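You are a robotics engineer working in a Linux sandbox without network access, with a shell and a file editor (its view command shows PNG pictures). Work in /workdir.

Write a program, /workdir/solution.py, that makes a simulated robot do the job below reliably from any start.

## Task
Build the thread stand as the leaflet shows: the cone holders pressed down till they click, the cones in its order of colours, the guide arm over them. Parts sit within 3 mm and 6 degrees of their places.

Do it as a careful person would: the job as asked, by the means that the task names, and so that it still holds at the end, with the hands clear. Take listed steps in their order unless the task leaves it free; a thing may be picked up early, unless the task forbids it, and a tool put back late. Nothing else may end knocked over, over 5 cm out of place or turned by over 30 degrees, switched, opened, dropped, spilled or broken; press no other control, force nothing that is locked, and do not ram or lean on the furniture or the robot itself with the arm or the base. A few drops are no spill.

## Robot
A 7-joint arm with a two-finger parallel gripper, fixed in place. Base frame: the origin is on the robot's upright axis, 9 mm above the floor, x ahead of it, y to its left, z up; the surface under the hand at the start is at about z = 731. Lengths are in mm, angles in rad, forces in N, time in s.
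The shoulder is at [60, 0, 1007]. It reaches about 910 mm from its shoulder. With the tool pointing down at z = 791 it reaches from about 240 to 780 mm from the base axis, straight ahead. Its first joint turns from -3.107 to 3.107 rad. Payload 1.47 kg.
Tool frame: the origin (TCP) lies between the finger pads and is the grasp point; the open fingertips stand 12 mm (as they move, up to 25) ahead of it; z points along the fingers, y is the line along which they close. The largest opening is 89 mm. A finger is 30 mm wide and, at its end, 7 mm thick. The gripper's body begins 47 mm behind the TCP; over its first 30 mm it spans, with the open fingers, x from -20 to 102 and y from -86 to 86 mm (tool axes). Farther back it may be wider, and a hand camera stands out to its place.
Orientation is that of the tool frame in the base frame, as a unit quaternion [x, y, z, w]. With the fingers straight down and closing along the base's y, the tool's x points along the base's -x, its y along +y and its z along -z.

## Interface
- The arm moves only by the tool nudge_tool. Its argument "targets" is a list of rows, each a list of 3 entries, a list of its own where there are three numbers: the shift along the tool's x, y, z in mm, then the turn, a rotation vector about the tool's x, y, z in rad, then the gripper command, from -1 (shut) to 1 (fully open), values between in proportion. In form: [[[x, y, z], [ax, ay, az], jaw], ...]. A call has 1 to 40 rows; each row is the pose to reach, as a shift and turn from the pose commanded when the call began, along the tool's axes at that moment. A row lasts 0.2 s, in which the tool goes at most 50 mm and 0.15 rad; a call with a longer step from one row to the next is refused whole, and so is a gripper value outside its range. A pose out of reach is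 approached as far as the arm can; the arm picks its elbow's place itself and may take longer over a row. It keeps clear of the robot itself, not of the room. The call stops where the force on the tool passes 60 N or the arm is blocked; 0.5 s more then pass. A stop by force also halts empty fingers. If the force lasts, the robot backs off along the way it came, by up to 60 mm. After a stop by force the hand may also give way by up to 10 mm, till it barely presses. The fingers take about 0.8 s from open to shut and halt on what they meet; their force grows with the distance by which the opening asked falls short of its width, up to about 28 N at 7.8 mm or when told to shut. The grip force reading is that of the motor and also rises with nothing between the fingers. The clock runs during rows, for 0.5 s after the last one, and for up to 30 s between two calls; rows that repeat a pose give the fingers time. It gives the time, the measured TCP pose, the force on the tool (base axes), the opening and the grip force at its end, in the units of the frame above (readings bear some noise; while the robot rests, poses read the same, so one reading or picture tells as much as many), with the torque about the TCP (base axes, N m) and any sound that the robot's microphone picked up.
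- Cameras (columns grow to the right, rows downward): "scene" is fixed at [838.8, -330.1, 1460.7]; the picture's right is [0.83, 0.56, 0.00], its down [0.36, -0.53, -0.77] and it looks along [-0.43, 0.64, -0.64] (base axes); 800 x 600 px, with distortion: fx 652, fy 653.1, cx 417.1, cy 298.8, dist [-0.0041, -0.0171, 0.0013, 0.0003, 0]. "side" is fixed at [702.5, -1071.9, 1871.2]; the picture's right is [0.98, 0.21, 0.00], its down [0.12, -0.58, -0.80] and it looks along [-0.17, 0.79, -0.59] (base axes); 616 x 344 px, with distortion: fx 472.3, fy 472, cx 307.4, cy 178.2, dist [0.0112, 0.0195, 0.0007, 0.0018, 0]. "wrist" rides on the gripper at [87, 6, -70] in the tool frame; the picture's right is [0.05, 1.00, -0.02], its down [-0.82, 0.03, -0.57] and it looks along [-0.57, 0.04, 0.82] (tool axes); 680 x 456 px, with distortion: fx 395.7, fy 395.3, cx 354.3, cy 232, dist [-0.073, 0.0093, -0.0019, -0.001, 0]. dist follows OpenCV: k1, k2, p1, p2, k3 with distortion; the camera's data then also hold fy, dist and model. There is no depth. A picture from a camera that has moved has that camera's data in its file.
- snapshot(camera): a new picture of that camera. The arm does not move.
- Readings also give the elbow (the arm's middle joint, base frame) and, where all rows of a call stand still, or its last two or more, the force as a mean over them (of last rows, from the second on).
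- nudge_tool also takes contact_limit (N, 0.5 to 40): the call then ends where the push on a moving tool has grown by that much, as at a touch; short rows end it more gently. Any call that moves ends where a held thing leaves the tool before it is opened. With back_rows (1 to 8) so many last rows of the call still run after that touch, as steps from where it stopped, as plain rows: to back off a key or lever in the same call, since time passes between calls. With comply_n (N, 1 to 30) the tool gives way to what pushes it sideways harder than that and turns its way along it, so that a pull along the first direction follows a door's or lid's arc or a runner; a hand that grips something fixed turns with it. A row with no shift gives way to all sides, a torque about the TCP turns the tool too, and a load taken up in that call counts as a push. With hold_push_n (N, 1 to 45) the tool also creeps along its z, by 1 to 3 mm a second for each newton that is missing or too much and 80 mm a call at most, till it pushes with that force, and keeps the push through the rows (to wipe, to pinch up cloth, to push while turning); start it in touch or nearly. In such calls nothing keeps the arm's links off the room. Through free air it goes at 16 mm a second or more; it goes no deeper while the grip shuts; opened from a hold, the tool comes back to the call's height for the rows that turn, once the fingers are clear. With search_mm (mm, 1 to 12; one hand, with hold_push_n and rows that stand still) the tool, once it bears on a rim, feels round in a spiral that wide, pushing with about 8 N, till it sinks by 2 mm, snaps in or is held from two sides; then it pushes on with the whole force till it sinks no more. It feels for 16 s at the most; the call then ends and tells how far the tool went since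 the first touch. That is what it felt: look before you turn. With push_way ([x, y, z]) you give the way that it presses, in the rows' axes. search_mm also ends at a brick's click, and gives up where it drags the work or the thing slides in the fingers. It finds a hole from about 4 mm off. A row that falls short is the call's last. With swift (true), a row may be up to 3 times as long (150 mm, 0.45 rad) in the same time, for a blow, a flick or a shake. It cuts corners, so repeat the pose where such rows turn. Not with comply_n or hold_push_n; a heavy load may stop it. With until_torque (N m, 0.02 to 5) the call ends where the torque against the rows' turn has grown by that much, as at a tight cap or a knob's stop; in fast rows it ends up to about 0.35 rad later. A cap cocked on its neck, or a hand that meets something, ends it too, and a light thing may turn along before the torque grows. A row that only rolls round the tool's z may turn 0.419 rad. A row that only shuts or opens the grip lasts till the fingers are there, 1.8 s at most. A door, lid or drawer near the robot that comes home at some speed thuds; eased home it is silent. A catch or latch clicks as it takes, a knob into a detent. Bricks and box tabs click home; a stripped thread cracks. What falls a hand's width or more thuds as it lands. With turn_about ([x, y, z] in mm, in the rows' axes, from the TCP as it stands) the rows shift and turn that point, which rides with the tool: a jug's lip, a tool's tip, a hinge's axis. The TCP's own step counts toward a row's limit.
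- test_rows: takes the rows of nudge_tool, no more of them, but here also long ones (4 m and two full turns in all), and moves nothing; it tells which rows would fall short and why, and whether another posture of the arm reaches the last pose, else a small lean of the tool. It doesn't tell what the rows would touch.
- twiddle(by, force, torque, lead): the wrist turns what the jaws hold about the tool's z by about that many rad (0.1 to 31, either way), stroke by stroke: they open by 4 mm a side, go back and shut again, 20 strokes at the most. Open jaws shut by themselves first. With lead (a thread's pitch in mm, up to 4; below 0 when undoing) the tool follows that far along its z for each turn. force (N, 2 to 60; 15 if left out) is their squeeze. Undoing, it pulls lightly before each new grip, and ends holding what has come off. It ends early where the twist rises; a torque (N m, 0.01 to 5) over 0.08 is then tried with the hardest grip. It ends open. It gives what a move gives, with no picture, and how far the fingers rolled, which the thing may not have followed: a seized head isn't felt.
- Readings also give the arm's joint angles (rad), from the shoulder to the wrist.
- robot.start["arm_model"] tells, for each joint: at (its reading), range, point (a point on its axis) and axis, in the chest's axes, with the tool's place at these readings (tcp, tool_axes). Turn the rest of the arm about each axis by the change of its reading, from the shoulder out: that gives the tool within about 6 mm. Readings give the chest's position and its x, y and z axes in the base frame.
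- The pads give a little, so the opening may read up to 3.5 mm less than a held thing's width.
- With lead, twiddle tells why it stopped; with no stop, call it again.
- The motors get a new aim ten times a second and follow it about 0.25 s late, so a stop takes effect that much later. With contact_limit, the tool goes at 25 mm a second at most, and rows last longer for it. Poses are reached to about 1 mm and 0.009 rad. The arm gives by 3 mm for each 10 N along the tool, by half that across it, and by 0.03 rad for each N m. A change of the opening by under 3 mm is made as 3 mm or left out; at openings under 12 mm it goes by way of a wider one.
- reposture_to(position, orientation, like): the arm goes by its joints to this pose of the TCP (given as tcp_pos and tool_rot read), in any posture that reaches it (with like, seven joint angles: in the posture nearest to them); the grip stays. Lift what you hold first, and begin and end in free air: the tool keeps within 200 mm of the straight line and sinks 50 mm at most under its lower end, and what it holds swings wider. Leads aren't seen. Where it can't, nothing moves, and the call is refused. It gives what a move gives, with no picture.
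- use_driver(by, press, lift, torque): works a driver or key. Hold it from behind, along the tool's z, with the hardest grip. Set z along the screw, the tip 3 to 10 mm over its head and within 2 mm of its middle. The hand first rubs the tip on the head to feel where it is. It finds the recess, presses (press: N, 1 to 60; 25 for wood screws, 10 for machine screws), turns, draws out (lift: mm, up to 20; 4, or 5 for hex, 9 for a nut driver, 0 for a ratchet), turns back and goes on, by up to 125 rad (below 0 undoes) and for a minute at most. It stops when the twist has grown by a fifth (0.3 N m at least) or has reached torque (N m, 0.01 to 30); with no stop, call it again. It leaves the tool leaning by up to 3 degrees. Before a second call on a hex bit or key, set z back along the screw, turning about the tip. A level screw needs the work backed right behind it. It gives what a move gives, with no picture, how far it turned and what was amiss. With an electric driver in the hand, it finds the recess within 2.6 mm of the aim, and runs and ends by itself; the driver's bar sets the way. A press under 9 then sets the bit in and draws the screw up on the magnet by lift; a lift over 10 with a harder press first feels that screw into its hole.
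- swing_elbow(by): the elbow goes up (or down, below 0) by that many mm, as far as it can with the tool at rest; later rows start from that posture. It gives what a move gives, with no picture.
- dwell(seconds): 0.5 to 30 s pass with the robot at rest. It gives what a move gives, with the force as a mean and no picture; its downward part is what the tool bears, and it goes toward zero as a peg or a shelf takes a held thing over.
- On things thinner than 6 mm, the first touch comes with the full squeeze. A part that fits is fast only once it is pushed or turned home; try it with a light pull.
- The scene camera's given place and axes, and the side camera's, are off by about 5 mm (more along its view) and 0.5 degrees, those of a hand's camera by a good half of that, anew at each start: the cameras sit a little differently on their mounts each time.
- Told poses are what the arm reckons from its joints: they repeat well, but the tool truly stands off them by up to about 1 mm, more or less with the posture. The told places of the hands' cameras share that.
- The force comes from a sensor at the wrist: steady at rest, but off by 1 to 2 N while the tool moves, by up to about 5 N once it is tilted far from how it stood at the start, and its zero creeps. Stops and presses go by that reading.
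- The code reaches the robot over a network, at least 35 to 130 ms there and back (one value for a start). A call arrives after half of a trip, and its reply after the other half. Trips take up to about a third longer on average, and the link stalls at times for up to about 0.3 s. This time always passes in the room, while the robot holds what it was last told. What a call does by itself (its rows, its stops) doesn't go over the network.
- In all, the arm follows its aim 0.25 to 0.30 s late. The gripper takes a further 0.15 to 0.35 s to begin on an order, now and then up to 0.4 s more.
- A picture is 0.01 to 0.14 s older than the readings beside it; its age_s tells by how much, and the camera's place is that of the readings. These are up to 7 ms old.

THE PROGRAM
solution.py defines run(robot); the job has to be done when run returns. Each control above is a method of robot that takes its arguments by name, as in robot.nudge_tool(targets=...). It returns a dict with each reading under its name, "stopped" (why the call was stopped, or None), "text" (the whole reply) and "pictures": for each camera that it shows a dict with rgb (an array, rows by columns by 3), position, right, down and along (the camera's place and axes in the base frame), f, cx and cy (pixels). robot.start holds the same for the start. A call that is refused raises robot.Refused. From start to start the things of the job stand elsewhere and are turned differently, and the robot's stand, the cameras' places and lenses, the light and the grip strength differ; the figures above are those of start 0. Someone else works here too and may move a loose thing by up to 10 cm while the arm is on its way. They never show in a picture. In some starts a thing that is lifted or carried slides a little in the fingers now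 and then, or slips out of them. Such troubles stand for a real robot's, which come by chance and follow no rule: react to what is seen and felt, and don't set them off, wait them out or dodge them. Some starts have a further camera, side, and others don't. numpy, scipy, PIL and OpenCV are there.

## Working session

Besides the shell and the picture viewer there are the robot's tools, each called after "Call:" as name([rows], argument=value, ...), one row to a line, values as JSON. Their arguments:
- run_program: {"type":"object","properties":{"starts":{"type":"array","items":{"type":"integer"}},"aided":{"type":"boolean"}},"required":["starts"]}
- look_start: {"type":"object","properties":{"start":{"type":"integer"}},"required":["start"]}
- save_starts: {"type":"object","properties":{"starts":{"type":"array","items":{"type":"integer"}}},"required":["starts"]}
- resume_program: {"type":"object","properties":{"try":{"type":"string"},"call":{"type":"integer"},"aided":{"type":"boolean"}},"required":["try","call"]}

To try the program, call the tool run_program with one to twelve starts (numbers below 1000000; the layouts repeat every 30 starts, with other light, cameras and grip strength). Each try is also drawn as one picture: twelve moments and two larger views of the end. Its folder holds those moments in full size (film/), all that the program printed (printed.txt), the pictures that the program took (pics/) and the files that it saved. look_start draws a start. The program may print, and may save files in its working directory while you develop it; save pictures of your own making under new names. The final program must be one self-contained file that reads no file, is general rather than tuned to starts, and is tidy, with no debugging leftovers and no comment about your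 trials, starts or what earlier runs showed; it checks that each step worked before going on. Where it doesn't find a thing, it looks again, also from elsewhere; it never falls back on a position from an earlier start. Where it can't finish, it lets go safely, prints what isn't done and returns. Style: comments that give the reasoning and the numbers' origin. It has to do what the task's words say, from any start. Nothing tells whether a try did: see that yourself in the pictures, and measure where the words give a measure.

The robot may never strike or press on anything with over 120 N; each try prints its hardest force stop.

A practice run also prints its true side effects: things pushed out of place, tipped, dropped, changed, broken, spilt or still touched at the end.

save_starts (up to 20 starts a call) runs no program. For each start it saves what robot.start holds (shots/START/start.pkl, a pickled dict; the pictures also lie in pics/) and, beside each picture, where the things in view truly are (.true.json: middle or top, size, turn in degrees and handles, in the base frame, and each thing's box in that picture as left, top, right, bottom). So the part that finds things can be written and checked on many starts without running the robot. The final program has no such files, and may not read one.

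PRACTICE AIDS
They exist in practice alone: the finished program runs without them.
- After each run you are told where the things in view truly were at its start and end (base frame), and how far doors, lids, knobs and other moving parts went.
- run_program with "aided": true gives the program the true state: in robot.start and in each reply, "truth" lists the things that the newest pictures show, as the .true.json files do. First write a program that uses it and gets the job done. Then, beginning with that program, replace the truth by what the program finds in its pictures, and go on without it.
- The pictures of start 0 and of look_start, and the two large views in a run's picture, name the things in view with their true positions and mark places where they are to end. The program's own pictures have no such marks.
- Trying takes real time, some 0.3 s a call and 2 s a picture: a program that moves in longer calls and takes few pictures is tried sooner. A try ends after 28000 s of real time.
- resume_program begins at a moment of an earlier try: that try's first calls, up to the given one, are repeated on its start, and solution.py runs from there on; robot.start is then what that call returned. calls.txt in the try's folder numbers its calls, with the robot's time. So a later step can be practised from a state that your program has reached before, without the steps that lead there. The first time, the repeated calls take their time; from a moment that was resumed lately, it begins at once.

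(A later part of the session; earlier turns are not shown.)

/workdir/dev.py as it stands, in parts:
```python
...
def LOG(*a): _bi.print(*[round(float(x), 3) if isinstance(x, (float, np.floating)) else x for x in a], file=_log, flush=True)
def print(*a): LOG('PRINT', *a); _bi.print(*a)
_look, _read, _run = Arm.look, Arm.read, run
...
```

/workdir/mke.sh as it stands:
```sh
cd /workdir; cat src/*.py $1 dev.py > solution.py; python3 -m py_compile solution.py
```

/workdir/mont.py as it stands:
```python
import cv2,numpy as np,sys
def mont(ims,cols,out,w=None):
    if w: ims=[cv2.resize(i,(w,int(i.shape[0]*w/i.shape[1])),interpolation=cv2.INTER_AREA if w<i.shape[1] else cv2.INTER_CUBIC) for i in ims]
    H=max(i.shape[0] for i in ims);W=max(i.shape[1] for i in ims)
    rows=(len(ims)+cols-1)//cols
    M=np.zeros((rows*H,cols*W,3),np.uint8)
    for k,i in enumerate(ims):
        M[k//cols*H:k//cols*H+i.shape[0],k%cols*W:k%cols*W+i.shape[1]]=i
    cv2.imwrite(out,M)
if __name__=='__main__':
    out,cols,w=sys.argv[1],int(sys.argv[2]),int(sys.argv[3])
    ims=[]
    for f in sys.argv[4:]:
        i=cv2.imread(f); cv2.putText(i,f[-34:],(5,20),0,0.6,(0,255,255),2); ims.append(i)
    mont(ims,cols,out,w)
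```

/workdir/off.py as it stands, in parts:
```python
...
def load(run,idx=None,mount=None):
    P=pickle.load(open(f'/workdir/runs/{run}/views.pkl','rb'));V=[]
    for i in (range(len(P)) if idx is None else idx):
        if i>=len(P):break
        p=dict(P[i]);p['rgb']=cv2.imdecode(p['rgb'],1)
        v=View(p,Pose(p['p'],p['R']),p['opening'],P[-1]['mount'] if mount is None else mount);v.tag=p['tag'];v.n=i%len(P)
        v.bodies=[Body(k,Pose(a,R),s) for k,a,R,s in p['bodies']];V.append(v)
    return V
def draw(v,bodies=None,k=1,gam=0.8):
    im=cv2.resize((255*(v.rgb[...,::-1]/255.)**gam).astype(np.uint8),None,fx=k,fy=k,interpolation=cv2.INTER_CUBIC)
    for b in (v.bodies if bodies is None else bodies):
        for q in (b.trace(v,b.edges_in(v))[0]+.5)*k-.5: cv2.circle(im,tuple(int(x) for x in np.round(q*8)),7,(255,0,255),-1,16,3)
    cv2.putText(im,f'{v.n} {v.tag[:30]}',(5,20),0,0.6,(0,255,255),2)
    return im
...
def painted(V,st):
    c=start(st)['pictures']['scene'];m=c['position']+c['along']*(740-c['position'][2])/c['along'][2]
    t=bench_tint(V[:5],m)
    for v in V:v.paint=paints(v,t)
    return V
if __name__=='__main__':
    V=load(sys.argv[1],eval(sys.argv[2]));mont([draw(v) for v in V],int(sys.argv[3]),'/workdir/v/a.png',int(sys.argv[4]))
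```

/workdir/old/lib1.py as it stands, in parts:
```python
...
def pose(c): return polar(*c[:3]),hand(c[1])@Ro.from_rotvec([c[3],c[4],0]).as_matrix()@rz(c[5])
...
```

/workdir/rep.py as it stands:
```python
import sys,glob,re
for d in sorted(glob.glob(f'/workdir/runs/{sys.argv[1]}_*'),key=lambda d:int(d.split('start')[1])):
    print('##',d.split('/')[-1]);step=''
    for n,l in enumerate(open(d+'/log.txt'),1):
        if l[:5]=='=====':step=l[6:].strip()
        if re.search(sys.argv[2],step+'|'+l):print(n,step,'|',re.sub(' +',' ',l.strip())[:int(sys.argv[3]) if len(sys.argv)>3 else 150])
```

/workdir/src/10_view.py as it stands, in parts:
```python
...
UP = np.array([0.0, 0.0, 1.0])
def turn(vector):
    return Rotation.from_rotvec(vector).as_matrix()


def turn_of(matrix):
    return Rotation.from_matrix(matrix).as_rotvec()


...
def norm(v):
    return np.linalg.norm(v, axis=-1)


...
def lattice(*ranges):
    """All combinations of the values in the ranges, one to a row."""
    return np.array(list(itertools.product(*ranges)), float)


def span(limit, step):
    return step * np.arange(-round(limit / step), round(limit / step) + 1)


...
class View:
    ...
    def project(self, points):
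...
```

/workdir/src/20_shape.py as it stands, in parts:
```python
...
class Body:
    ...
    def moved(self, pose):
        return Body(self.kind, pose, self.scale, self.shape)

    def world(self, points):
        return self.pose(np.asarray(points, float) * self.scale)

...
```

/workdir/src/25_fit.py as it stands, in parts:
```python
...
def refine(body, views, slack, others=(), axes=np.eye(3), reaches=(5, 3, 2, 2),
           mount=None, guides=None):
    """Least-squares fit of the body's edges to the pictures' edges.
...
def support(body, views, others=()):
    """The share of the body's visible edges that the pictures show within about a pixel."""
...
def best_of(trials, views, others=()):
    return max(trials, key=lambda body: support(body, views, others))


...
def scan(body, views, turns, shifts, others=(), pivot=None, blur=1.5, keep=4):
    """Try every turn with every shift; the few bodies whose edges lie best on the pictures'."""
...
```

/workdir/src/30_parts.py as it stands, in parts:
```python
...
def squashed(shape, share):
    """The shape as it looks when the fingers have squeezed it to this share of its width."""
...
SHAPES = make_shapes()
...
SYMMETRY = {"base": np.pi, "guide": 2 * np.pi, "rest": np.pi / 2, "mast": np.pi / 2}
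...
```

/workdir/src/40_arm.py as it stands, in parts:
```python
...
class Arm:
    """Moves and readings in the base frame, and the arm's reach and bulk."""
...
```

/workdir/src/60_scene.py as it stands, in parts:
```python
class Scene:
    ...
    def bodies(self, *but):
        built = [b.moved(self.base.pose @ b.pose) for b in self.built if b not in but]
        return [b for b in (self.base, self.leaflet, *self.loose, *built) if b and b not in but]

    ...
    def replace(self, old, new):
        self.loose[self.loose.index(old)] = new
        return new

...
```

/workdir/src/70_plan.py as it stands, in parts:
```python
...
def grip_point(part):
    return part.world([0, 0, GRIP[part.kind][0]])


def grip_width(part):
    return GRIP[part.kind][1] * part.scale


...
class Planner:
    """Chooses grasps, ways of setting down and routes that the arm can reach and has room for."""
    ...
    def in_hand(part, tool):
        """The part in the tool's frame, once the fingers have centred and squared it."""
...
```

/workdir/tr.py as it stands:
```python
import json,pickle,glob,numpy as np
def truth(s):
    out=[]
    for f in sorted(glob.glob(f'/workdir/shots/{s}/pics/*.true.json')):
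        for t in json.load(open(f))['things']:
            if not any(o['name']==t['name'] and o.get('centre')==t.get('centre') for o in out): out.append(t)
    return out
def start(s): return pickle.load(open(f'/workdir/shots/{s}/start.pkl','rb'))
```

View /workdir/v/a.png

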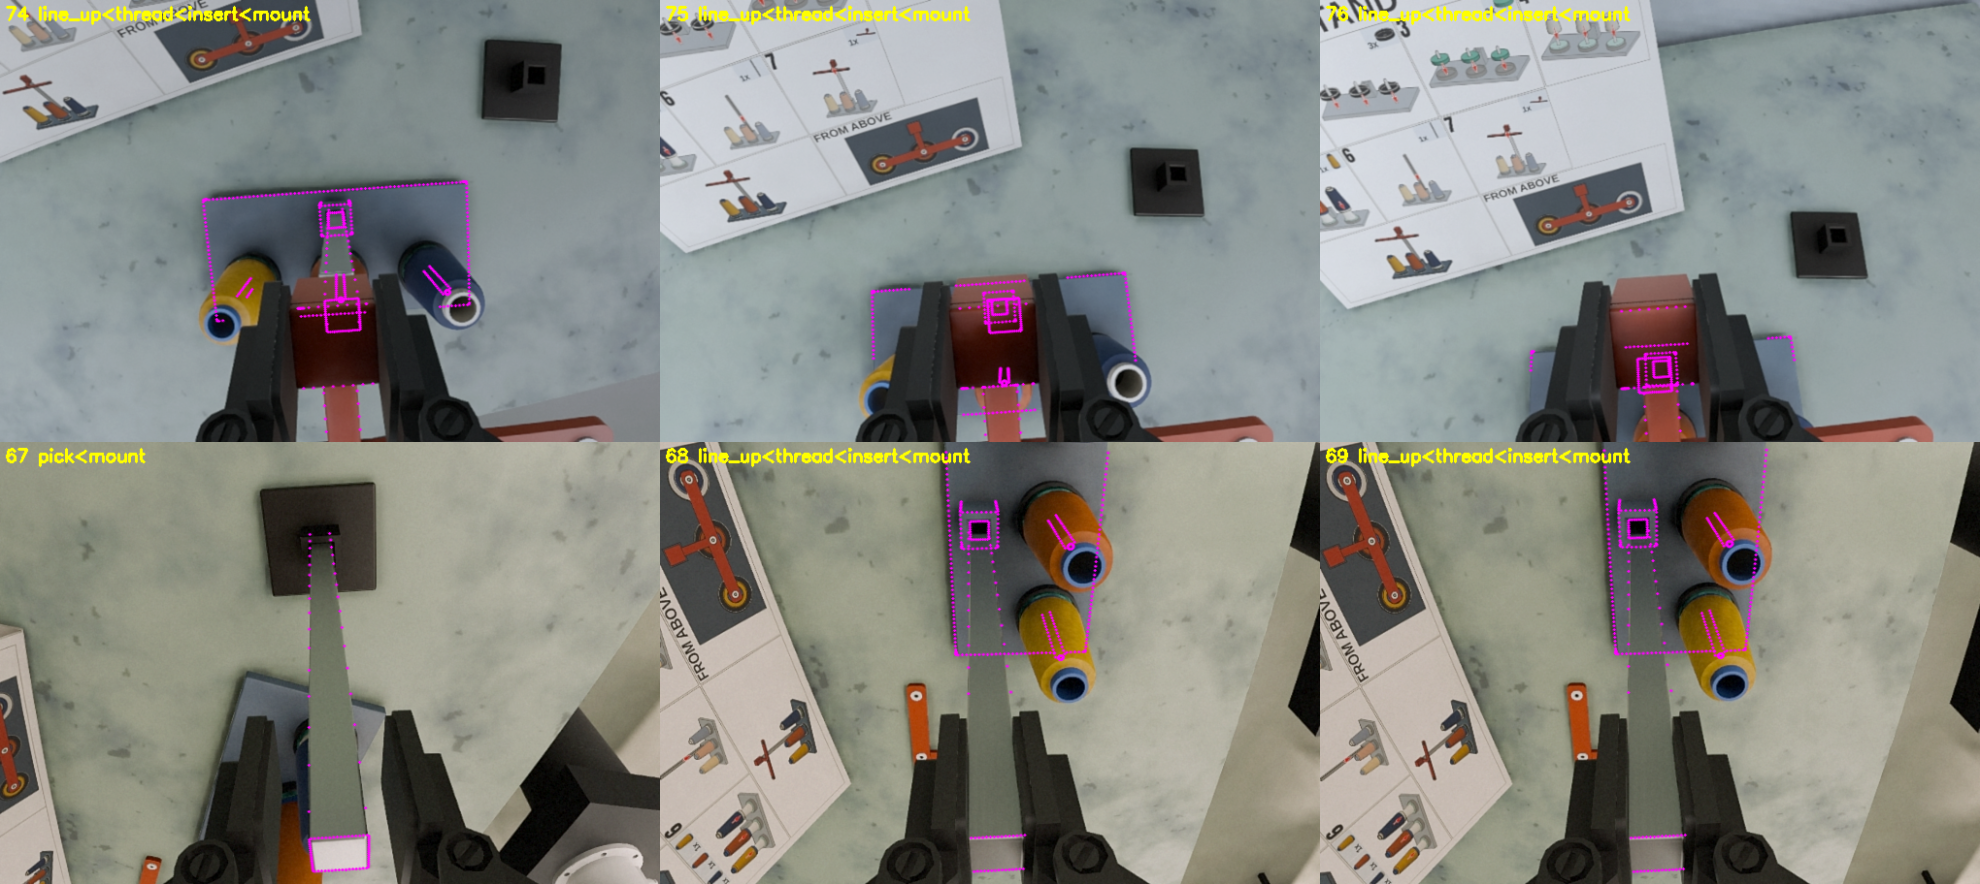

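```bash
cd /workdir && cat > t5.py <<'E'
from off import *
ims=[]
for run,idx in (('018_start5',[67,68,72,76,77,78]),('018_start21',None),('018_start24',None),('018_start41',None),('018_start36',None),('018_start29',None)):
    V=load(run,idx)
    if idx is None: V=[v for v in V if v.tag.startswith('line_up') and v.bodies and v.bodies[0].kind=='mast'][:1]
    for v in V:
        b=v.bodies[0]; c=v.project(b.pose.p); k=5
        im=cv2.resize((255*(v.rgb[...,::-1]/255.)**0.7).astype(np.uint8),None,fx=k,fy=k,interpolation=cv2.INTER_CUBIC)
        for q in v.project(b.world(lattice([-6.6,6.6],[-6.6,6.6],[0]))): cv2.circle(im,tuple(int(x) for x in (q+.5)*k),2,(255,0,255),-1)
        x,y=(c*k).astype(int); im=np.pad(im,((300,300),(300,300),(0,0)))[y+100:y+560,x+130:x+470].copy(); cv2.putText(im,run[4:]+' '+str(v.n),(5,20),0,0.6,(0,255,255),2); ims.append(im)
mont(ims,6,'/workdir/v/a.png',300)
E
python3 t5.py; python3 rep.py 018 '^mast.*\|(RIM)' 110 | head -13
```

```text
## 018_start5
484 mast 0 | RIM 3.154 [0. 0. 0.]
493 mast 0 | RIM 3.65 [2.5 0. 0. ]
502 mast 0 | RIM 3.557 [-2.5 0. 0. ]
511 mast 0 | RIM 3.781 [1.25 2.17 0. ]
520 mast 0 | RIM 4.113 [-1.25 -2.17 0. ]
529 mast 0 | RIM 4.086 [-1.25 2.17 0. ]
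538 mast 0 | RIM -0.366 [ 1.25 -2.17 0. ]
547 mast 0 | RIM -0.304 [5. 0. 0.]
556 mast 0 | RIM -0.444 [-5. -0. -0.]
565 mast 0 | RIM -0.44 [8. 0. 0.]
574 mast 0 | RIM -0.497 [-8. -0. -0.]
## 018_start12
```

View /workdir/v/a.png

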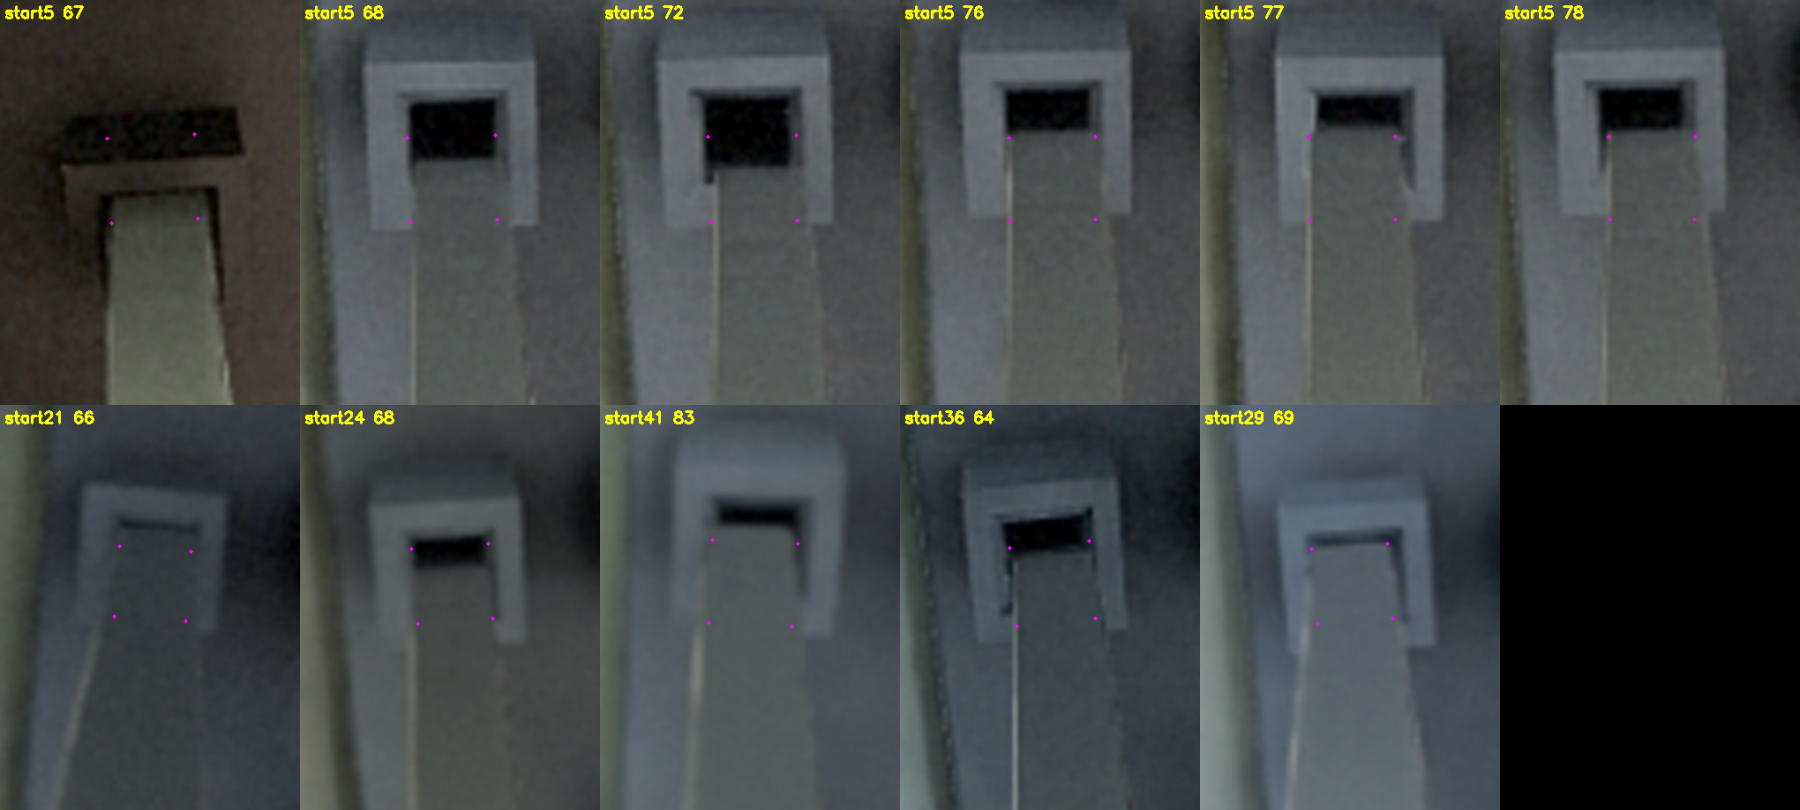

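```bash
cd /workdir && for d in runs/01[0-8]_*; do awk -v d=${d#runs/} '/^=====/{s=$2" "$3} /PRINT.*slipped/{print d, s}' $d/log.txt 2>/dev/null; done | uniq -c; ls -d runs/01[0-8]_* | wc -l; python3 - <<'E'
import glob,re,collections,numpy as np
D=collections.defaultdict(list)
for d in glob.glob('runs/01[78]_*'):
    for l in open(d+'/log.txt'):
        if l.startswith('PLACED'):
            k=l.split()[1];v=[float(x) for x in re.findall(r'\[([^\]]*)\]',l)[0].split()];t=l.split()[-3:]
            D[k].append((v[2],float(t[1]),float(t[2]) if t[2]!='None' else np.nan))
np.set_printoptions(precision=2,suppress=True,linewidth=220)
for k,v in D.items():
    v=np.array(v);print(k,len(v),'z',np.sort(v[:,0])[[0,1,2,-3,-2,-1]],'sup',np.sort(v[:,1])[[0,1,2,3,4,-1]],'share',np.sort(v[:,2])[[0,1,2,3,4]])
E
```

```text
      1 011_start20 cushion -1
      1 014_start10 cushion -1
      2 014_start20 cushion 0
      3 014_start9 cushion -1
      4 014_start9 cushion 0
      1 018_start41 dish 0
      1 018_start41 cushion 1
      1 018_start41 rust 0
26
dish 36 z [-1.3  -1.2  -1.09  0.37  0.47  0.62] sup [0.83 0.86 0.86 0.87 0.88 0.94] share [0.73 0.73 0.81 0.82 0.83]
cushion 41 z [-7.08 -6.71 -2.5   4.39 12.39 15.67] sup [0.41 0.49 0.5  0.5  0.52 0.93] share [0.01 0.02 0.07 0.08 0.94]
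holder 36 z [-0.93 -0.78 -0.7   9.2  19.58 20.31] sup [0.5  0.52 0.59 0.6  0.61 0.81] share [0.5  0.65 0.79 0.8  0.83]
gold 10 z [-0.66 -0.63 -0.58 -0.16 -0.03 -0.02] sup [0.66 0.73 0.74 0.75 0.79 0.83] share [0.59 0.62 0.63 0.69 0.7 ]
rust 10 z [-0.09 -0.05  0.12  0.8   0.85  1.66] sup [0.7  0.72 0.75 0.79 0.8  0.84] share [0.44 0.51 0.67 0.67 0.7 ]
navy 10 z [-0.57 -0.56 -0.13  0.34  0.4   0.66] sup [0.7  0.76 0.77 0.78 0.78 0.83] share [0.63 0.63 0.64 0.64 0.67]
mast 11 z [-3.71 -3.55 -2.59  1.53  3.35  5.19] sup [0.7  0.7  0.73 0.75 0.78 0.92] share [nan nan nan nan nan]
guide 11 z [-3.93 -2.94 -2.03  0.18  0.45 10.74] sup [0.23 0.27 0.27 0.48 0.78 0.92] share [0.12 0.13 0.29 0.31 0.42]
```

```bash
cd /workdir && cat > heldstat.py <<'E'
import glob,re,collections,sys,numpy as np
for d in sorted(sum((glob.glob(f'runs/{r}_*') for r in sys.argv[1:]),[])):
    out=[];first=False
    for l in open(d+'/log.txt'):
        if l[:5]=='=====':k=l.split()[1]
        if l[:4]=='GRIP':first=True
        if l[:3]=='RIM' and out[-1][-1]!='!':out[-1]+='!'
        if l[:4]=='HELD' and first:
            first=False;a=[[float(x) for x in s.split()] for s in re.findall(r'\[([^\]]*)\]',l)]
            out.append(f"{k[:2]}({a[1][0]:.1f},{a[1][2]:.1f}"+(f",{a[2][1]:.0f}°" if abs(a[2][1])>1.5 else '')+")")
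    print(d[5:].replace('_start',':'),' '.join(out))
E
python3 heldstat.py 017 018
```

```text
017:11 di(-0.1,0.2) di(-0.2,0.3) di(-0.5,0.3) cu(1.4,0.5) cu(0.1,2.0) cu(-0.5,1.4) ho(0.1,0.1) ho(0.2,0.3) ho(0.2,0.3) go(0.3,-0.1) ru(-0.0,0.0) na(-0.1,0.5) ma(6.6,-0.9)! gu(-0.1,0.5)
017:18 di(-0.0,0.1) di(0.1,0.3) di(0.2,-0.2) cu(0.8,0.9) cu(1.1,0.1) cu(0.5,1.0) ho(0.2,0.2) ho(0.1,-0.8) ho(0.6,-0.4)! ho(-0.0,0.2) go(-0.0,0.4) ru(0.1,0.6) na(0.1,0.2) ma(3.4,-0.4) gu(-0.2,0.4)
017:25 di(0.0,0.1) di(0.0,0.1) di(-0.2,0.2) cu(0.5,1.3) cu(-0.1,1.8) cu(1.9,-0.8) ho(0.1,0.2) ho(0.1,0.4) ho(0.9,1.1,2°)! ho(0.4,-0.2) go(0.6,0.7) ru(0.0,0.6) na(-0.1,0.5) ma(5.1,-0.5)! gu(-3.8,2.6)!
017:39 
017:50 di(0.0,0.2) di(0.0,0.3) di(0.4,-0.0) cu(0.4,1.6) cu(0.4,0.8) cu(0.9,0.2) ho(-0.2,0.5) ho(0.1,0.8)
017:6 
018:12 di(0.1,-0.2) di(0.0,0.3) di(0.2,-0.1) cu(1.7,-0.4) cu(0.3,0.8) cu(0.9,0.9) cu(1.3,1.8,4°) ho(-0.3,0.5) ho(-0.0,0.2) ho(0.1,0.1) go(-0.6,1.7) ru(-1.0,-2.5) na(-0.6,1.5) ma(0.4,0.5) gu(0.2,0.4)
018:19 di(0.1,0.3) di(-0.4,0.1) di(-0.2,0.1) cu(0.6,-1.6) cu(0.8,1.1) cu(0.8,0.5)
018:21 di(-0.2,0.2) di(0.2,-0.1) di(-0.6,0.5) cu(1.1,-0.1) cu(1.2,0.6) cu(0.9,0.7) ho(-0.0,0.3) ho(0.4,-0.1) ho(3.0,-2.2) go(-0.6,-0.2) ru(-0.6,0.7) na(-0.4,0.3) ma(-4.2,4.0)! gu(-4.2,2.3,-3°)!
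018:24 di(-0.2,0.4) di(-0.3,0.6) di(-0.0,0.3) cu(0.2,1.4) cu(1.7,-0.1) cu(0.8,0.9) ho(-0.0,0.4) ho(0.2,0.2) ho(0.1,0.3) go(-0.5,0.9) ru(-0.1,0.6) na(0.0,0.4) ma(5.4,-2.8)! gu(-0.0,0.3)
018:29 di(-0.4,0.4) di(0.4,-0.2)! di(-0.1,0.5) cu(-0.8,2.7) cu(-0.4,2.2) cu(-0.4,2.7) ho(-0.2,0.3) ho(0.1,0.1) ho(-0.1,0.4) go(0.2,-0.1) ru(-0.6,0.8) na(-0.4,1.2) ma(0.8,0.2) gu(-16.9,1.2,-20°)
018:36 di(0.0,0.1) di(0.0,0.0) di(0.2,-0.3) cu(-0.7,1.6) cu(-0.2,1.3) cu(-0.4,2.1) ho(-0.3,0.7) ho(0.2,0.2) ho(-0.1,0.5) go(-0.1,0.7) ru(-0.4,0.5) na(-0.1,0.6) ma(1.2,-0.9) gu(-3.6,2.7)
018:41 di(-0.1,0.2) di(-0.2,0.4) di(0.3,6.1) cu(0.3,1.2) cu(0.1,1.1) cu(1.0,0.4) ho(0.1,0.3) ho(0.0,-0.1) ho(-0.2,0.3) go(0.1,0.7) ru(-0.3,3.6) na(-0.0,0.3) ma(-3.1,2.3) gu(0.4,0.8)
018:5 di(0.2,-0.2) di(-0.1,0.3) di(-0.0,0.1) cu(0.9,1.0) cu(0.0,0.7) cu(-0.2,1.6) ho(0.1,0.4) ho(-0.1,0.5) ho(-0.8,-0.1) go(-0.0,0.8) ru(-0.1,4.4) na(-0.7,1.1) ma(1.6,-1.0)!
```

```bash
cd /workdir && cat > t6.py <<'E'
from off import *
import multiprocessing as mp
def pairs(run):
    V=painted(load(run),int(run.split('start')[1])%30)
    for a,b in zip(V,V[1:]):
        if a.tag.startswith('pick') and b.tag.startswith('line_up') and a.bodies: yield a,b
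def prior(a):
    part=a.bodies[0]
    if part.kind!='mast': part=refine(part,[a],[2,2,0,0,0,0.03*(part.kind in SYMMETRY),0.02])
    return Planner.in_hand(part,a.tool)
def work(run):
    out=[]
    for a,view in pairs(run):
        held=prior(a)
        if held.kind not in sys.argv[1].split(','): continue
        body, axes = held.moved(view.tool @ held.pose), view.tool.R
        if body.kind == "cushion": body.shape = squashed(SHAPES["cushion"], view.opening / grip_width(body))
        swing = 0 if body.kind == "mast" else 0.36
        turns = [turn(t * axes[:, 1]) for t in span(swing, 0.06)]
        axes=np.column_stack([np.cross(UP,axes[:,1]),axes[:,1],-UP])
        res=[]
        for xs,sl in (([0],0.3),(span(12,1.5),3)):
            shifts = lattice(xs, [0], span(15, 1.5)) @ axes.T
            trials = [body] + scan(body, [view], turns, shifts, pivot=grip_point(body), blur=2.0)
            slack = [sl, 1, 3, 0.003 + swing / 20, swing / 4, 0.02 * (body.kind in SYMMETRY), 0]
            seen = best_of([refine(b, [view], slack, axes=axes, reaches=(8, 5, 3, 2)) for b in trials],[view])
            d=(seen.pose.p-body.pose.p)@axes
            res.append(f"{d[0]:.1f},{d[2]:.1f},{np.degrees(turn_of(seen.pose.R@body.pose.R.T)@axes[:,1]):.0f}°,{support(seen,[view]):.2f}")
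        out.append(f"{view.n}{held.kind[:2]} s{held.scale/a.bodies[0].scale:.3f} ({' | '.join(res)})")
    return run[2:].replace('_start',':')+' '+'  '.join(out)
if __name__=='__main__':
    runs=[d.split('/')[-1] for r in sys.argv[2:] for d in sorted(glob.glob(f'/workdir/runs/{r}_*'))]
    for r in mp.Pool(4).map(work,runs): print(r)
E
nproc; python3 t6.py cushion,guide 017 018
```

```text
2
Still running in the background as job /tmp/bash_jobs.1000/9fb100c994b9 (pid 4754).
```

```bash
cd /workdir && top -bn1 | head -12; kill -- -$(cat /tmp/bash_jobs.1000/9fb100c994b9/pid); sed -i 's/mp.Pool(4).map(work,runs): print(r)/map(work,runs): print(r,flush=True)/; s/V=painted(load(run),.*/V=load(run)/' t6.py; export OMP_NUM_THREADS=1 OPENBLAS_NUM_THREADS=1; time timeout 400 python3 t6.py cushion,guide 017 018
```

```text
top - 16:39:42 up  2:58,  0 users,  load average: 0.49, 0.26, 0.29
Tasks: 87 total, 1 running, 86 sleep, 0 d-sleep, 0 stopped, 0 zombie
%Cpu(s):  0.0 us,  2.4 sy,  0.0 ni, 97.6 id,  0.0 wa,  0.0 hi,  0.0 si,  0.0 st 
MiB Mem :   3984.7 total,   1949.7 free,   1949.1 used,    307.0 buff/cache     
MiB Swap:      0.0 total,      0.0 free,      0.0 used.   2035.6 avail Mem 

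  PID USER      PR  NI    VIRT    RES    SHR S  %CPU  %MEM     TIME+ COMMAND
  444 root      20   0   29392  21656   3520 S   5.0   0.5   1:06.12 python3.13
    1 root      10 -10   65968  13832   9976 S   0.0   0.3   0:38.87 process_a+
    2 root      20   0       0      0      0 S   0.0   0.0   0:00.00 kthreadd
    3 root      20   0       0      0      0 S   0.0   0.0   0:00.00 pool_work+
    4 root       0 -20       0      0      0 I   0.0   0.0   0:00.00 kworker/R+
7:11 
7:18 
7:25 
7:39 
7:50 
7:6 
8:12 25cu s0.985 (0.1,1.1,-0°,0.83 | 1.1,0.1,0°,0.87)  33cu s0.984 (0.0,1.1,0°,0.85 | 0.3,0.8,0°,0.86)  38cu s0.984 (0.6,1.3,0°,0.87 | 0.9,0.9,1°,0.87)  43cu s0.997 (0.3,2.2,-5°,0.47 | 2.0,0.9,3°,0.80)  76gu s0.988 (0.1,0.4,-0°,0.89 | 0.2,0.4,-0°,0.89)
8:19 30cu s0.985 (0.6,-1.6,1°,0.85 | 0.6,-1.6,1°,0.85)  35cu s0.982 (0.6,1.3,0°,0.85 | 0.8,1.1,0°,0.86)  71cu s0.988 (0.6,0.7,0°,0.83 | 0.8,0.5,0°,0.84)
8:21 25cu s1.002 (0.1,0.7,-0°,0.71 | 1.1,-0.2,1°,0.76)  30cu s1.004 (0.3,1.5,0°,0.69 | 1.3,0.6,1°,0.72)  35cu s1.001 (0.1,1.4,-1°,0.78 | 0.7,0.9,0°,0.80)  72gu s0.998 (0.0,0.3,0°,0.71 | -3.8,3.0,-3°,0.73)
8:24 29cu s0.992 (0.0,1.6,-0°,0.87 | 0.2,1.4,0°,0.87)  34cu s0.993 (0.6,0.9,0°,0.75 | 1.7,-0.1,1°,0.79)  39cu s0.991 (0.1,1.5,-0°,0.77 | 0.8,0.8,0°,0.80)  73gu s0.997 (0.0,0.4,0°,0.84 | 0.1,0.3,0°,0.84)
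8:29 30cu s0.986 (-0.6,2.6,-0°,0.81 | -0.9,2.9,-0°,0.82)  35cu s0.986 (-0.6,2.5,-0°,0.63 | -1.0,2.9,-0°,0.64)  40cu s0.989 (-0.6,2.8,-1°,0.84 | -0.4,2.7,-0°,0.84)  74gu s0.984 (-3.5,-1.3,-9°,0.65 | -14.8,8.7,-20°,0.89)
8:36 25cu s0.990 (-0.1,1.1,0°,0.82 | -0.7,1.6,-0°,0.85)  30cu s0.986 (-0.0,1.2,0°,0.86 | -0.2,1.3,0°,0.87)  35cu s0.989 (-0.6,2.3,-1°,0.82 | -0.5,2.1,-1°,0.82)  68gu s0.988 (0.0,0.0,-0°,0.74 | -3.5,2.6,-0°,0.83)
8:41 33cu s0.980 (0.6,0.9,1°,0.78 | 0.4,1.0,1°,0.79)  38cu s0.980 (0.0,1.2,0°,0.83 | 0.1,1.1,0°,0.82)  47cu s0.978 (0.1,1.3,-1°,0.74 | 1.1,0.3,0°,0.79)  87gu s0.990 (1.0,0.3,-0°,0.83 | 0.4,0.8,-0°,0.85)
8:5 29cu s0.991 (0.6,1.4,0°,0.81 | 0.9,1.0,1°,0.82)  34cu s0.990 (-0.0,0.7,-0°,0.67 | 0.0,0.7,-0°,0.67)  39cu s0.993 (-0.5,1.8,-1°,0.84 | -0.3,1.6,-0°,0.85)
real	0m12.721s
user	0m11.554s
sys	0m1.041s
```

```bash
cd /workdir && cat > t5.py <<'E'
from t6 import *
ims=[]
for run,i in (('018_start36',68),('018_start21',72),('018_start12',76)):
    a,v=load(run,[i-1,i]);h=prior(a)
    for vv,b in ((a,[h.moved(a.tool@h.pose)]),(v,[h.moved(v.tool@h.pose)]),(v,v.bodies[:1])): ims.append(draw(vv,b,2)[350:,340:1000])
mont(ims,3,'/workdir/v/a.png',520)
E
python3 t5.py
```

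```text
(no output)
```

View /workdir/v/a.png

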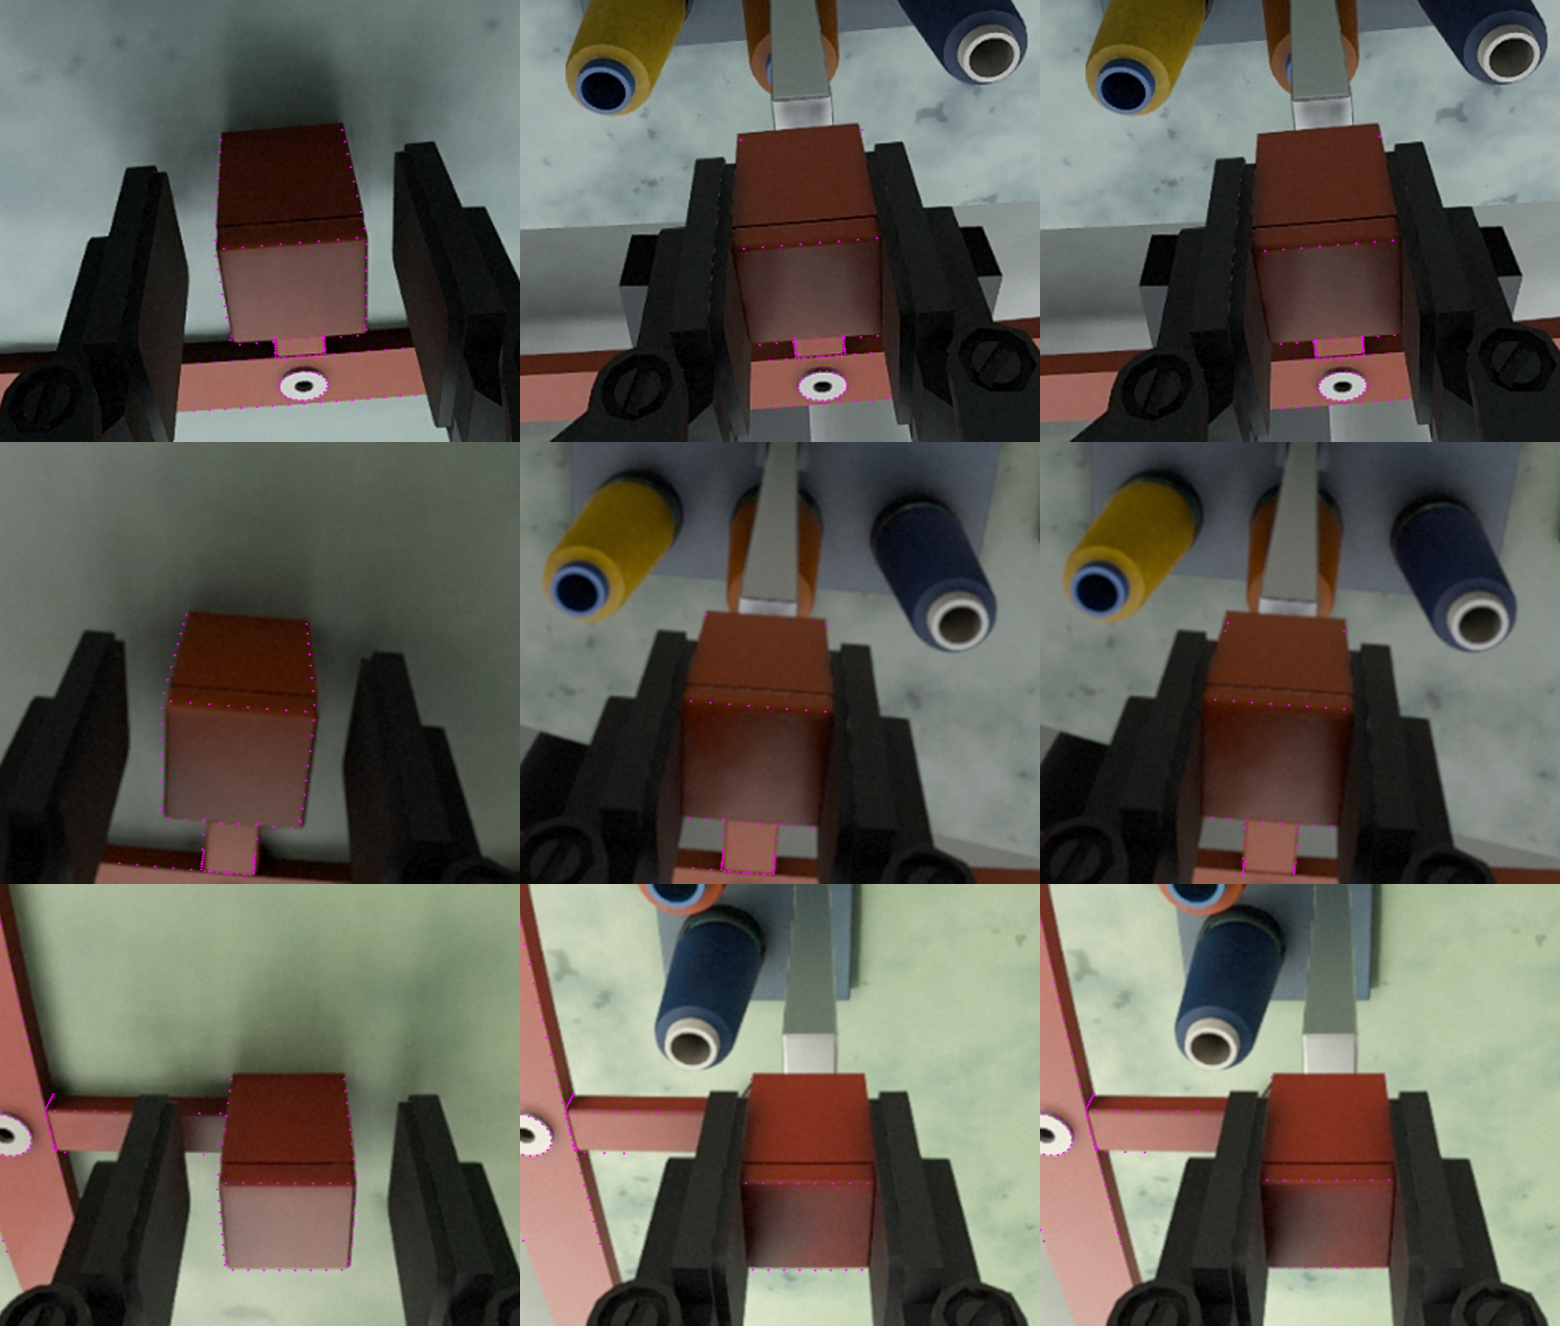

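```bash
cd /workdir && cat > e4.py <<'E'
def run(robot):
    Z=[0,0,0]
    J=lambda w:max(-1,2*w/89-1)
    arm=Arm.__new__(Arm); arm.robot=robot; arm.heard=''; _read(arm,robot.start)
    def where(tag):
        r=robot.snapshot(camera='wrist'); T=r['truth']; T=T['things'] if isinstance(T,dict) else T
        c=min([t for t in T if 'cushion' in t['name']],key=lambda t:norm(np.array(t['centre'])-arm.tool.p))
        if tag=='0': LOG([t for t in T if 'base' in t['name']],c)
        LOG(tag,arm.tool.p,'cush-tool',np.array(c['centre'])-arm.tool.p,c['size'],'F',arm.force,arm.opening,arm.reply['grasp_force'],(arm.reply.get('stopped') or '')[:40])
    def go(rows): _read(arm,robot.nudge_tool(targets=[[[0,0,z],Z,J(w)] for z,w in rows]))
    where('0')
    go([(1,0),(2,0)]); where('z2')
    for w in (30,34,38,41,44,47):
        go([(0.7,w)]); where(w)
    for i in range(3):
        go([(1,w),(2,w)]); where('dn')
E
sh mke.sh e4.py; grep CALIB runs/018_start19/log.txt
```

```text
CALIB [579.28  68.82 738.72] 1.066 [0.79 0.75 0.71 0.7 ] [ 2.43 -2.25 -1.93 -0.01  0.    0.  ]
```

Call:
resume_program(try="018_start19", call=105, aided=true)

```text
start 19: the program ran to its end; ended at 229 s after 21 calls; force stops 0; side effects: none; picture: runs/019_start19/film.png
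truly, at the start (base frame, mm): spool dish middle [744.0, 176.0, 743.0], turned 154.0 degrees; spool cushion middle [528.0, 449.0, 743.0], turned -158.0 degrees; gold topstitch cone middle [555.0, -350.0, 793.0], turned 67.0 degrees; spool dish middle [554.0, 293.0, 743.0], turned 5.0 degrees; spool cushion middle [442.0, 238.0, 743.0], turned 120.0 degrees; rust topstitch cone middle [782.0, -155.0, 793.0], turned 117.0 degrees; spool dish middle [453.0, 516.0, 743.0], turned -168.0 degrees; spool cushion middle [439.0, 121.0, 743.0], turned 28.0 degrees; navy topstitch cone middle [718.0, -9.0, 793.0], turned -152.0 degrees; square mast middle [654.0, -174.0, 875.0], turned -153.0 degrees; thread guide arm middle [709.0, 479.0, 753.0], turned -161.0 degrees; cone holder middle [746.0, -406.0, 759.0], turned -61.0 degrees; cone holder middle [433.0, -88.0, 759.0], turned -43.0 degrees; cone holder middle [776.0, -268.0, 759.0], turned -81.0 degrees; thread stand base middle [602.0, 69.0, 786.0], turned -93.0 degrees
truly, at the end (base frame, mm): spool dish middle [574.0, -21.0, 758.0], turned 90.0 degrees; spool cushion middle [580.0, 71.0, 761.0], turned 66.0 degrees; gold topstitch cone middle [555.0, -350.0, 793.0], turned 67.0 degrees; spool dish middle [580.0, 71.0, 758.0], turned -123.0 degrees; spool cushion middle [442.0, 238.0, 743.0], turned 120.0 degrees; rust topstitch cone middle [782.0, -155.0, 793.0], turned 117.0 degrees; spool dish middle [585.0, 165.0, 758.0], turned 46.0 degrees; spool cushion middle [586.0, 165.0, 761.0], turned -91.0 degrees; navy topstitch cone middle [718.0, -9.0, 793.0], turned -152.0 degrees; square mast middle [654.0, -174.0, 875.0], turned -153.0 degrees; thread guide arm middle [709.0, 479.0, 753.0], turned -161.0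 degrees; cone holder middle [746.0, -406.0, 759.0], turned -61.0 degrees; cone holder middle [433.0, -88.0, 759.0], turned -43.0 degrees; cone holder middle [776.0, -268.0, 759.0], turned -81.0 degrees; thread stand base middle [603.0, 70.0, 786.0], turned -94.0 degrees; mast rest middle [662.0, -202.0, 756.0], turned -58.0 degrees
```

```bash
cd /workdir && cut -c1-420 runs/019_start19/log.txt; ls runs/019_start19/pics | tail -12 | tr '\n' ' '; python3 - <<'E'
import glob,cv2
from mont import mont
F=sorted(glob.glob('runs/019_start19/pics/*wrist.png'))[-11:-1]
mont([cv2.imread(f)[150:,200:460] for f in F],5,'/workdir/v/a.png',300)
E
```

```text
[{'name': 'thread stand base', 'centre': [602.0, 70.0, 786.0], 'size': [278.0, 134.0, 97.0], 'yaw': -93.0, 'tilt': 0, 'foot_top_z': [737.0, 834.0]}] {'name': 'spool cushion', 'centre': [580.0, 74.0, 842.0], 'size': [53.0, 53.0, 10.0], 'yaw': 72.0, 'tilt': 1, 'foot_top_z': [836.0, 847.0]}
0 [580.4  71.3 863.9] cush-tool [ -0.4   2.7 -21.9] [53.0, 53.0, 10.0] F [ 0.   0.1 -0.1] 28.7 23.0 
z2 [580.5  71.2 861.7] cush-tool [  0.5   2.8 -21.7] [53.0, 53.0, 10.0] F [ 0.   0.2 -0.1] 28.7 23.4 
30 [580.1  70.9 861.3] cush-tool [ -0.1   4.1 -24.3] [53.0, 53.0, 10.0] F [-1.4  0.3 -0.1] 38.0 19.8 
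34 [579.8  71.1 861. ] cush-tool [  0.2   1.9 -28. ] [53.0, 53.0, 10.0] F [-1.3  0.   0.9] 42.9 20.3 
38 [580.9  69.3 862. ] cush-tool [ -0.9   3.7 -30. ] [53.0, 53.0, 10.0] F [-0.6 -1.7  4.4] 42.0 11.1 
41 [579.9  71.4 858.9] cush-tool [  0.1  -0.4 -97.9] [53.0, 53.0, 10.0] F [-0.1  0.2 -0.1] 41.2 0.2 
44 [580.   71.4 859. ] cush-tool [  0.   -0.4 -98. ] [53.0, 53.0, 10.0] F [0.1 0.  0.1] 44.1 0.1 
47 [579.8  71.2 857.7] cush-tool [  0.2  -0.2 -96.7] [53.0, 53.0, 10.0] F [-0.1  0.   0. ] 47.3 0.0 
dn [580.   71.2 855.4] cush-tool [  0.   -0.2 -94.4] [53.0, 53.0, 10.0] F [-0.2  0.1  0.2] 47.3 0.1 
dn [580.1  71.3 853.6] cush-tool [ -0.1  -0.3 -92.6] [53.0, 53.0, 10.0] F [ 0.1  0.2 -0.3] 47.3 0.0 
dn [580.6  71.3 851.7] cush-tool [ -0.6  -0.3 -90.7] [53.0, 53.0, 10.0] F [-0.2  0.1  0. ] 47.3 0.1 
real 23.348 cpu 0.462
141_wrist.json 141_wrist.png 143_wrist.json 143_wrist.png 146_wrist.json 146_wrist.png 148_wrist.json 148_wrist.png 150_wrist.json 150_wrist.png 152_wrist.json 152_wrist.png 
```

View /workdir/v/a.png

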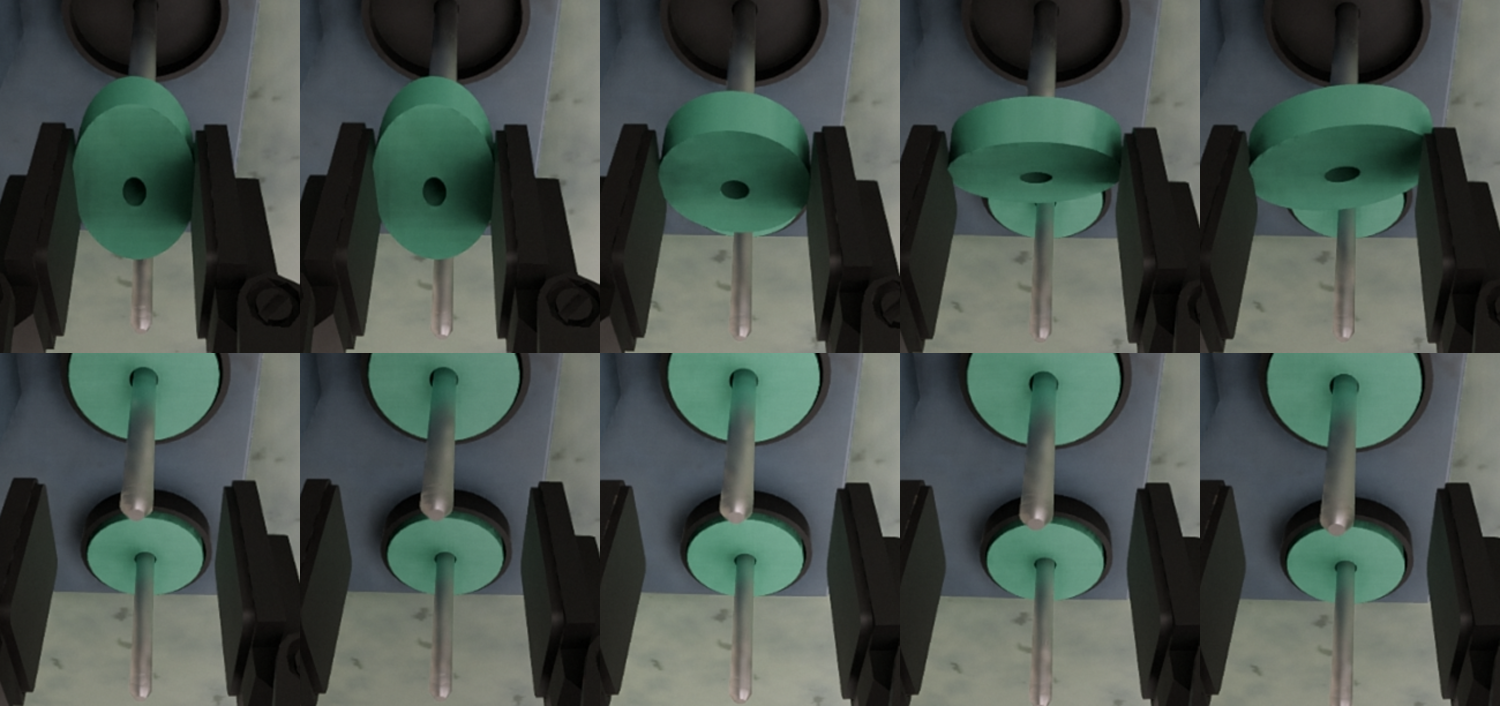

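```bash
cd /workdir && python3 rep.py 018 '^(mast|guide).*\|(OVER SEAT|.*lower<press)' 130; python3 rep.py 018 '^(holder|dish|gold|rust|navy).*\|(OVER SEAT)' 130 | awk '/^##/{printf "\n%s ",$2;next}{gsub(/[\[\]]/," ");printf "%s:%s/%s ",substr($2,1,2),$(NF-1),$NF}'
```

```text
## 018_start5
## 018_start12
518 mast 0 | OVER SEAT [0.8 0.61 1.19] 0
549 guide 0 | OVER SEAT [0.08 0.67 0.85] 0
## 018_start19
## 018_start21
505 mast 0 | OVER SEAT [-0.06 -0.28 -3.46] 0
561 guide 0 | OVER SEAT [ 0.85 0.07 -3.24] 0
## 018_start24
488 mast 0 | OVER SEAT [ 0.26 -0.56 4.78] 0
518 guide 0 | OVER SEAT [1.27 0.51 0.72] 0
## 018_start29
480 mast 0 | OVER SEAT [-0.15 0.2 1.93] 0
489 mast 0 | 516.3 lower<press_from_above<is_seat [ 448.9 404.3 1035.2] F [ 0.2 0.1 -0.8] op 0.0 20.5 q3 0.0
490 mast 0 | 519.1 lower<press_from_above<is_seat [ 449.3 405.1 1028.5] F [-0.2 -0.6 7.8] op 0.0 21.7 q3 0.0
535 guide 0 | OVER SEAT [-0.45 0.03 2.47] 0
## 018_start36
446 mast 0 | OVER SEAT [ 0.69 -0.14 2.52] 0
478 guide 0 | OVER SEAT [ 1.78 0.07 -1.46] 0
## 018_start41
660 mast 0 | OVER SEAT [ 0.27 -0.24 -0.68] 0
690 guide 0 | OVER SEAT [ 0.98 -0.7 1.58] 0

018_start5 di:12.15/12 di:39.3/39 di:13.01/12 ho:-0.09/0 ho:-0.48/0 ho:-0.38/0 go:-0.73/0 ru:-0.06/0 na:-1.41/0 
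018_start12 di:11.62/12 di:38.41/39 di:11.81/12 ho:-0.18/0 ho:-4.81/0 ho:-9.28/0 go:-0.63/0 ru:-1.54/0 na:-1.58/0 
018_start19 di:17.88/18 di:29.53/30 di:18.43/18 
018_start21 di:18.43/18 di:26.19/27 di:17.9/18 ho:-8.14/0 ho:-9.25/0 ho:-0.39/0 go:0.08/0 ru:-0.71/0 na:-0.1/0 
018_start24 di:12.03/12 di:38.3/39 di:11.18/12 ho:-0.82/0 ho:-0.4/0 ho:-0.79/0 go:-0.68/0 ru:-0.62/0 na:-0.68/0 
018_start29 di:18.72/18 di:26.77/27 di:16.95/18 ho:0.33/0 ho:0.03/0 ho:-0.14/0 go:0.57/0 ru:0.02/0 na:-0.59/0 
018_start36 di:18.1/18 di:27.13/27 di:17.32/18 ho:-0.81/0 ho:-0.37/0 ho:-0.3/0 go:-1.35/0 ru:-0.14/0 na:-1.54/0 
018_start41 di:17.98/18 di:30.15/30 di:11.76/12 ho:-9.17/0 ho:-15.34/0 ho:-14.58/0 go:-0.28/0 ru:-4.09/0 na:-1.04/0 
```

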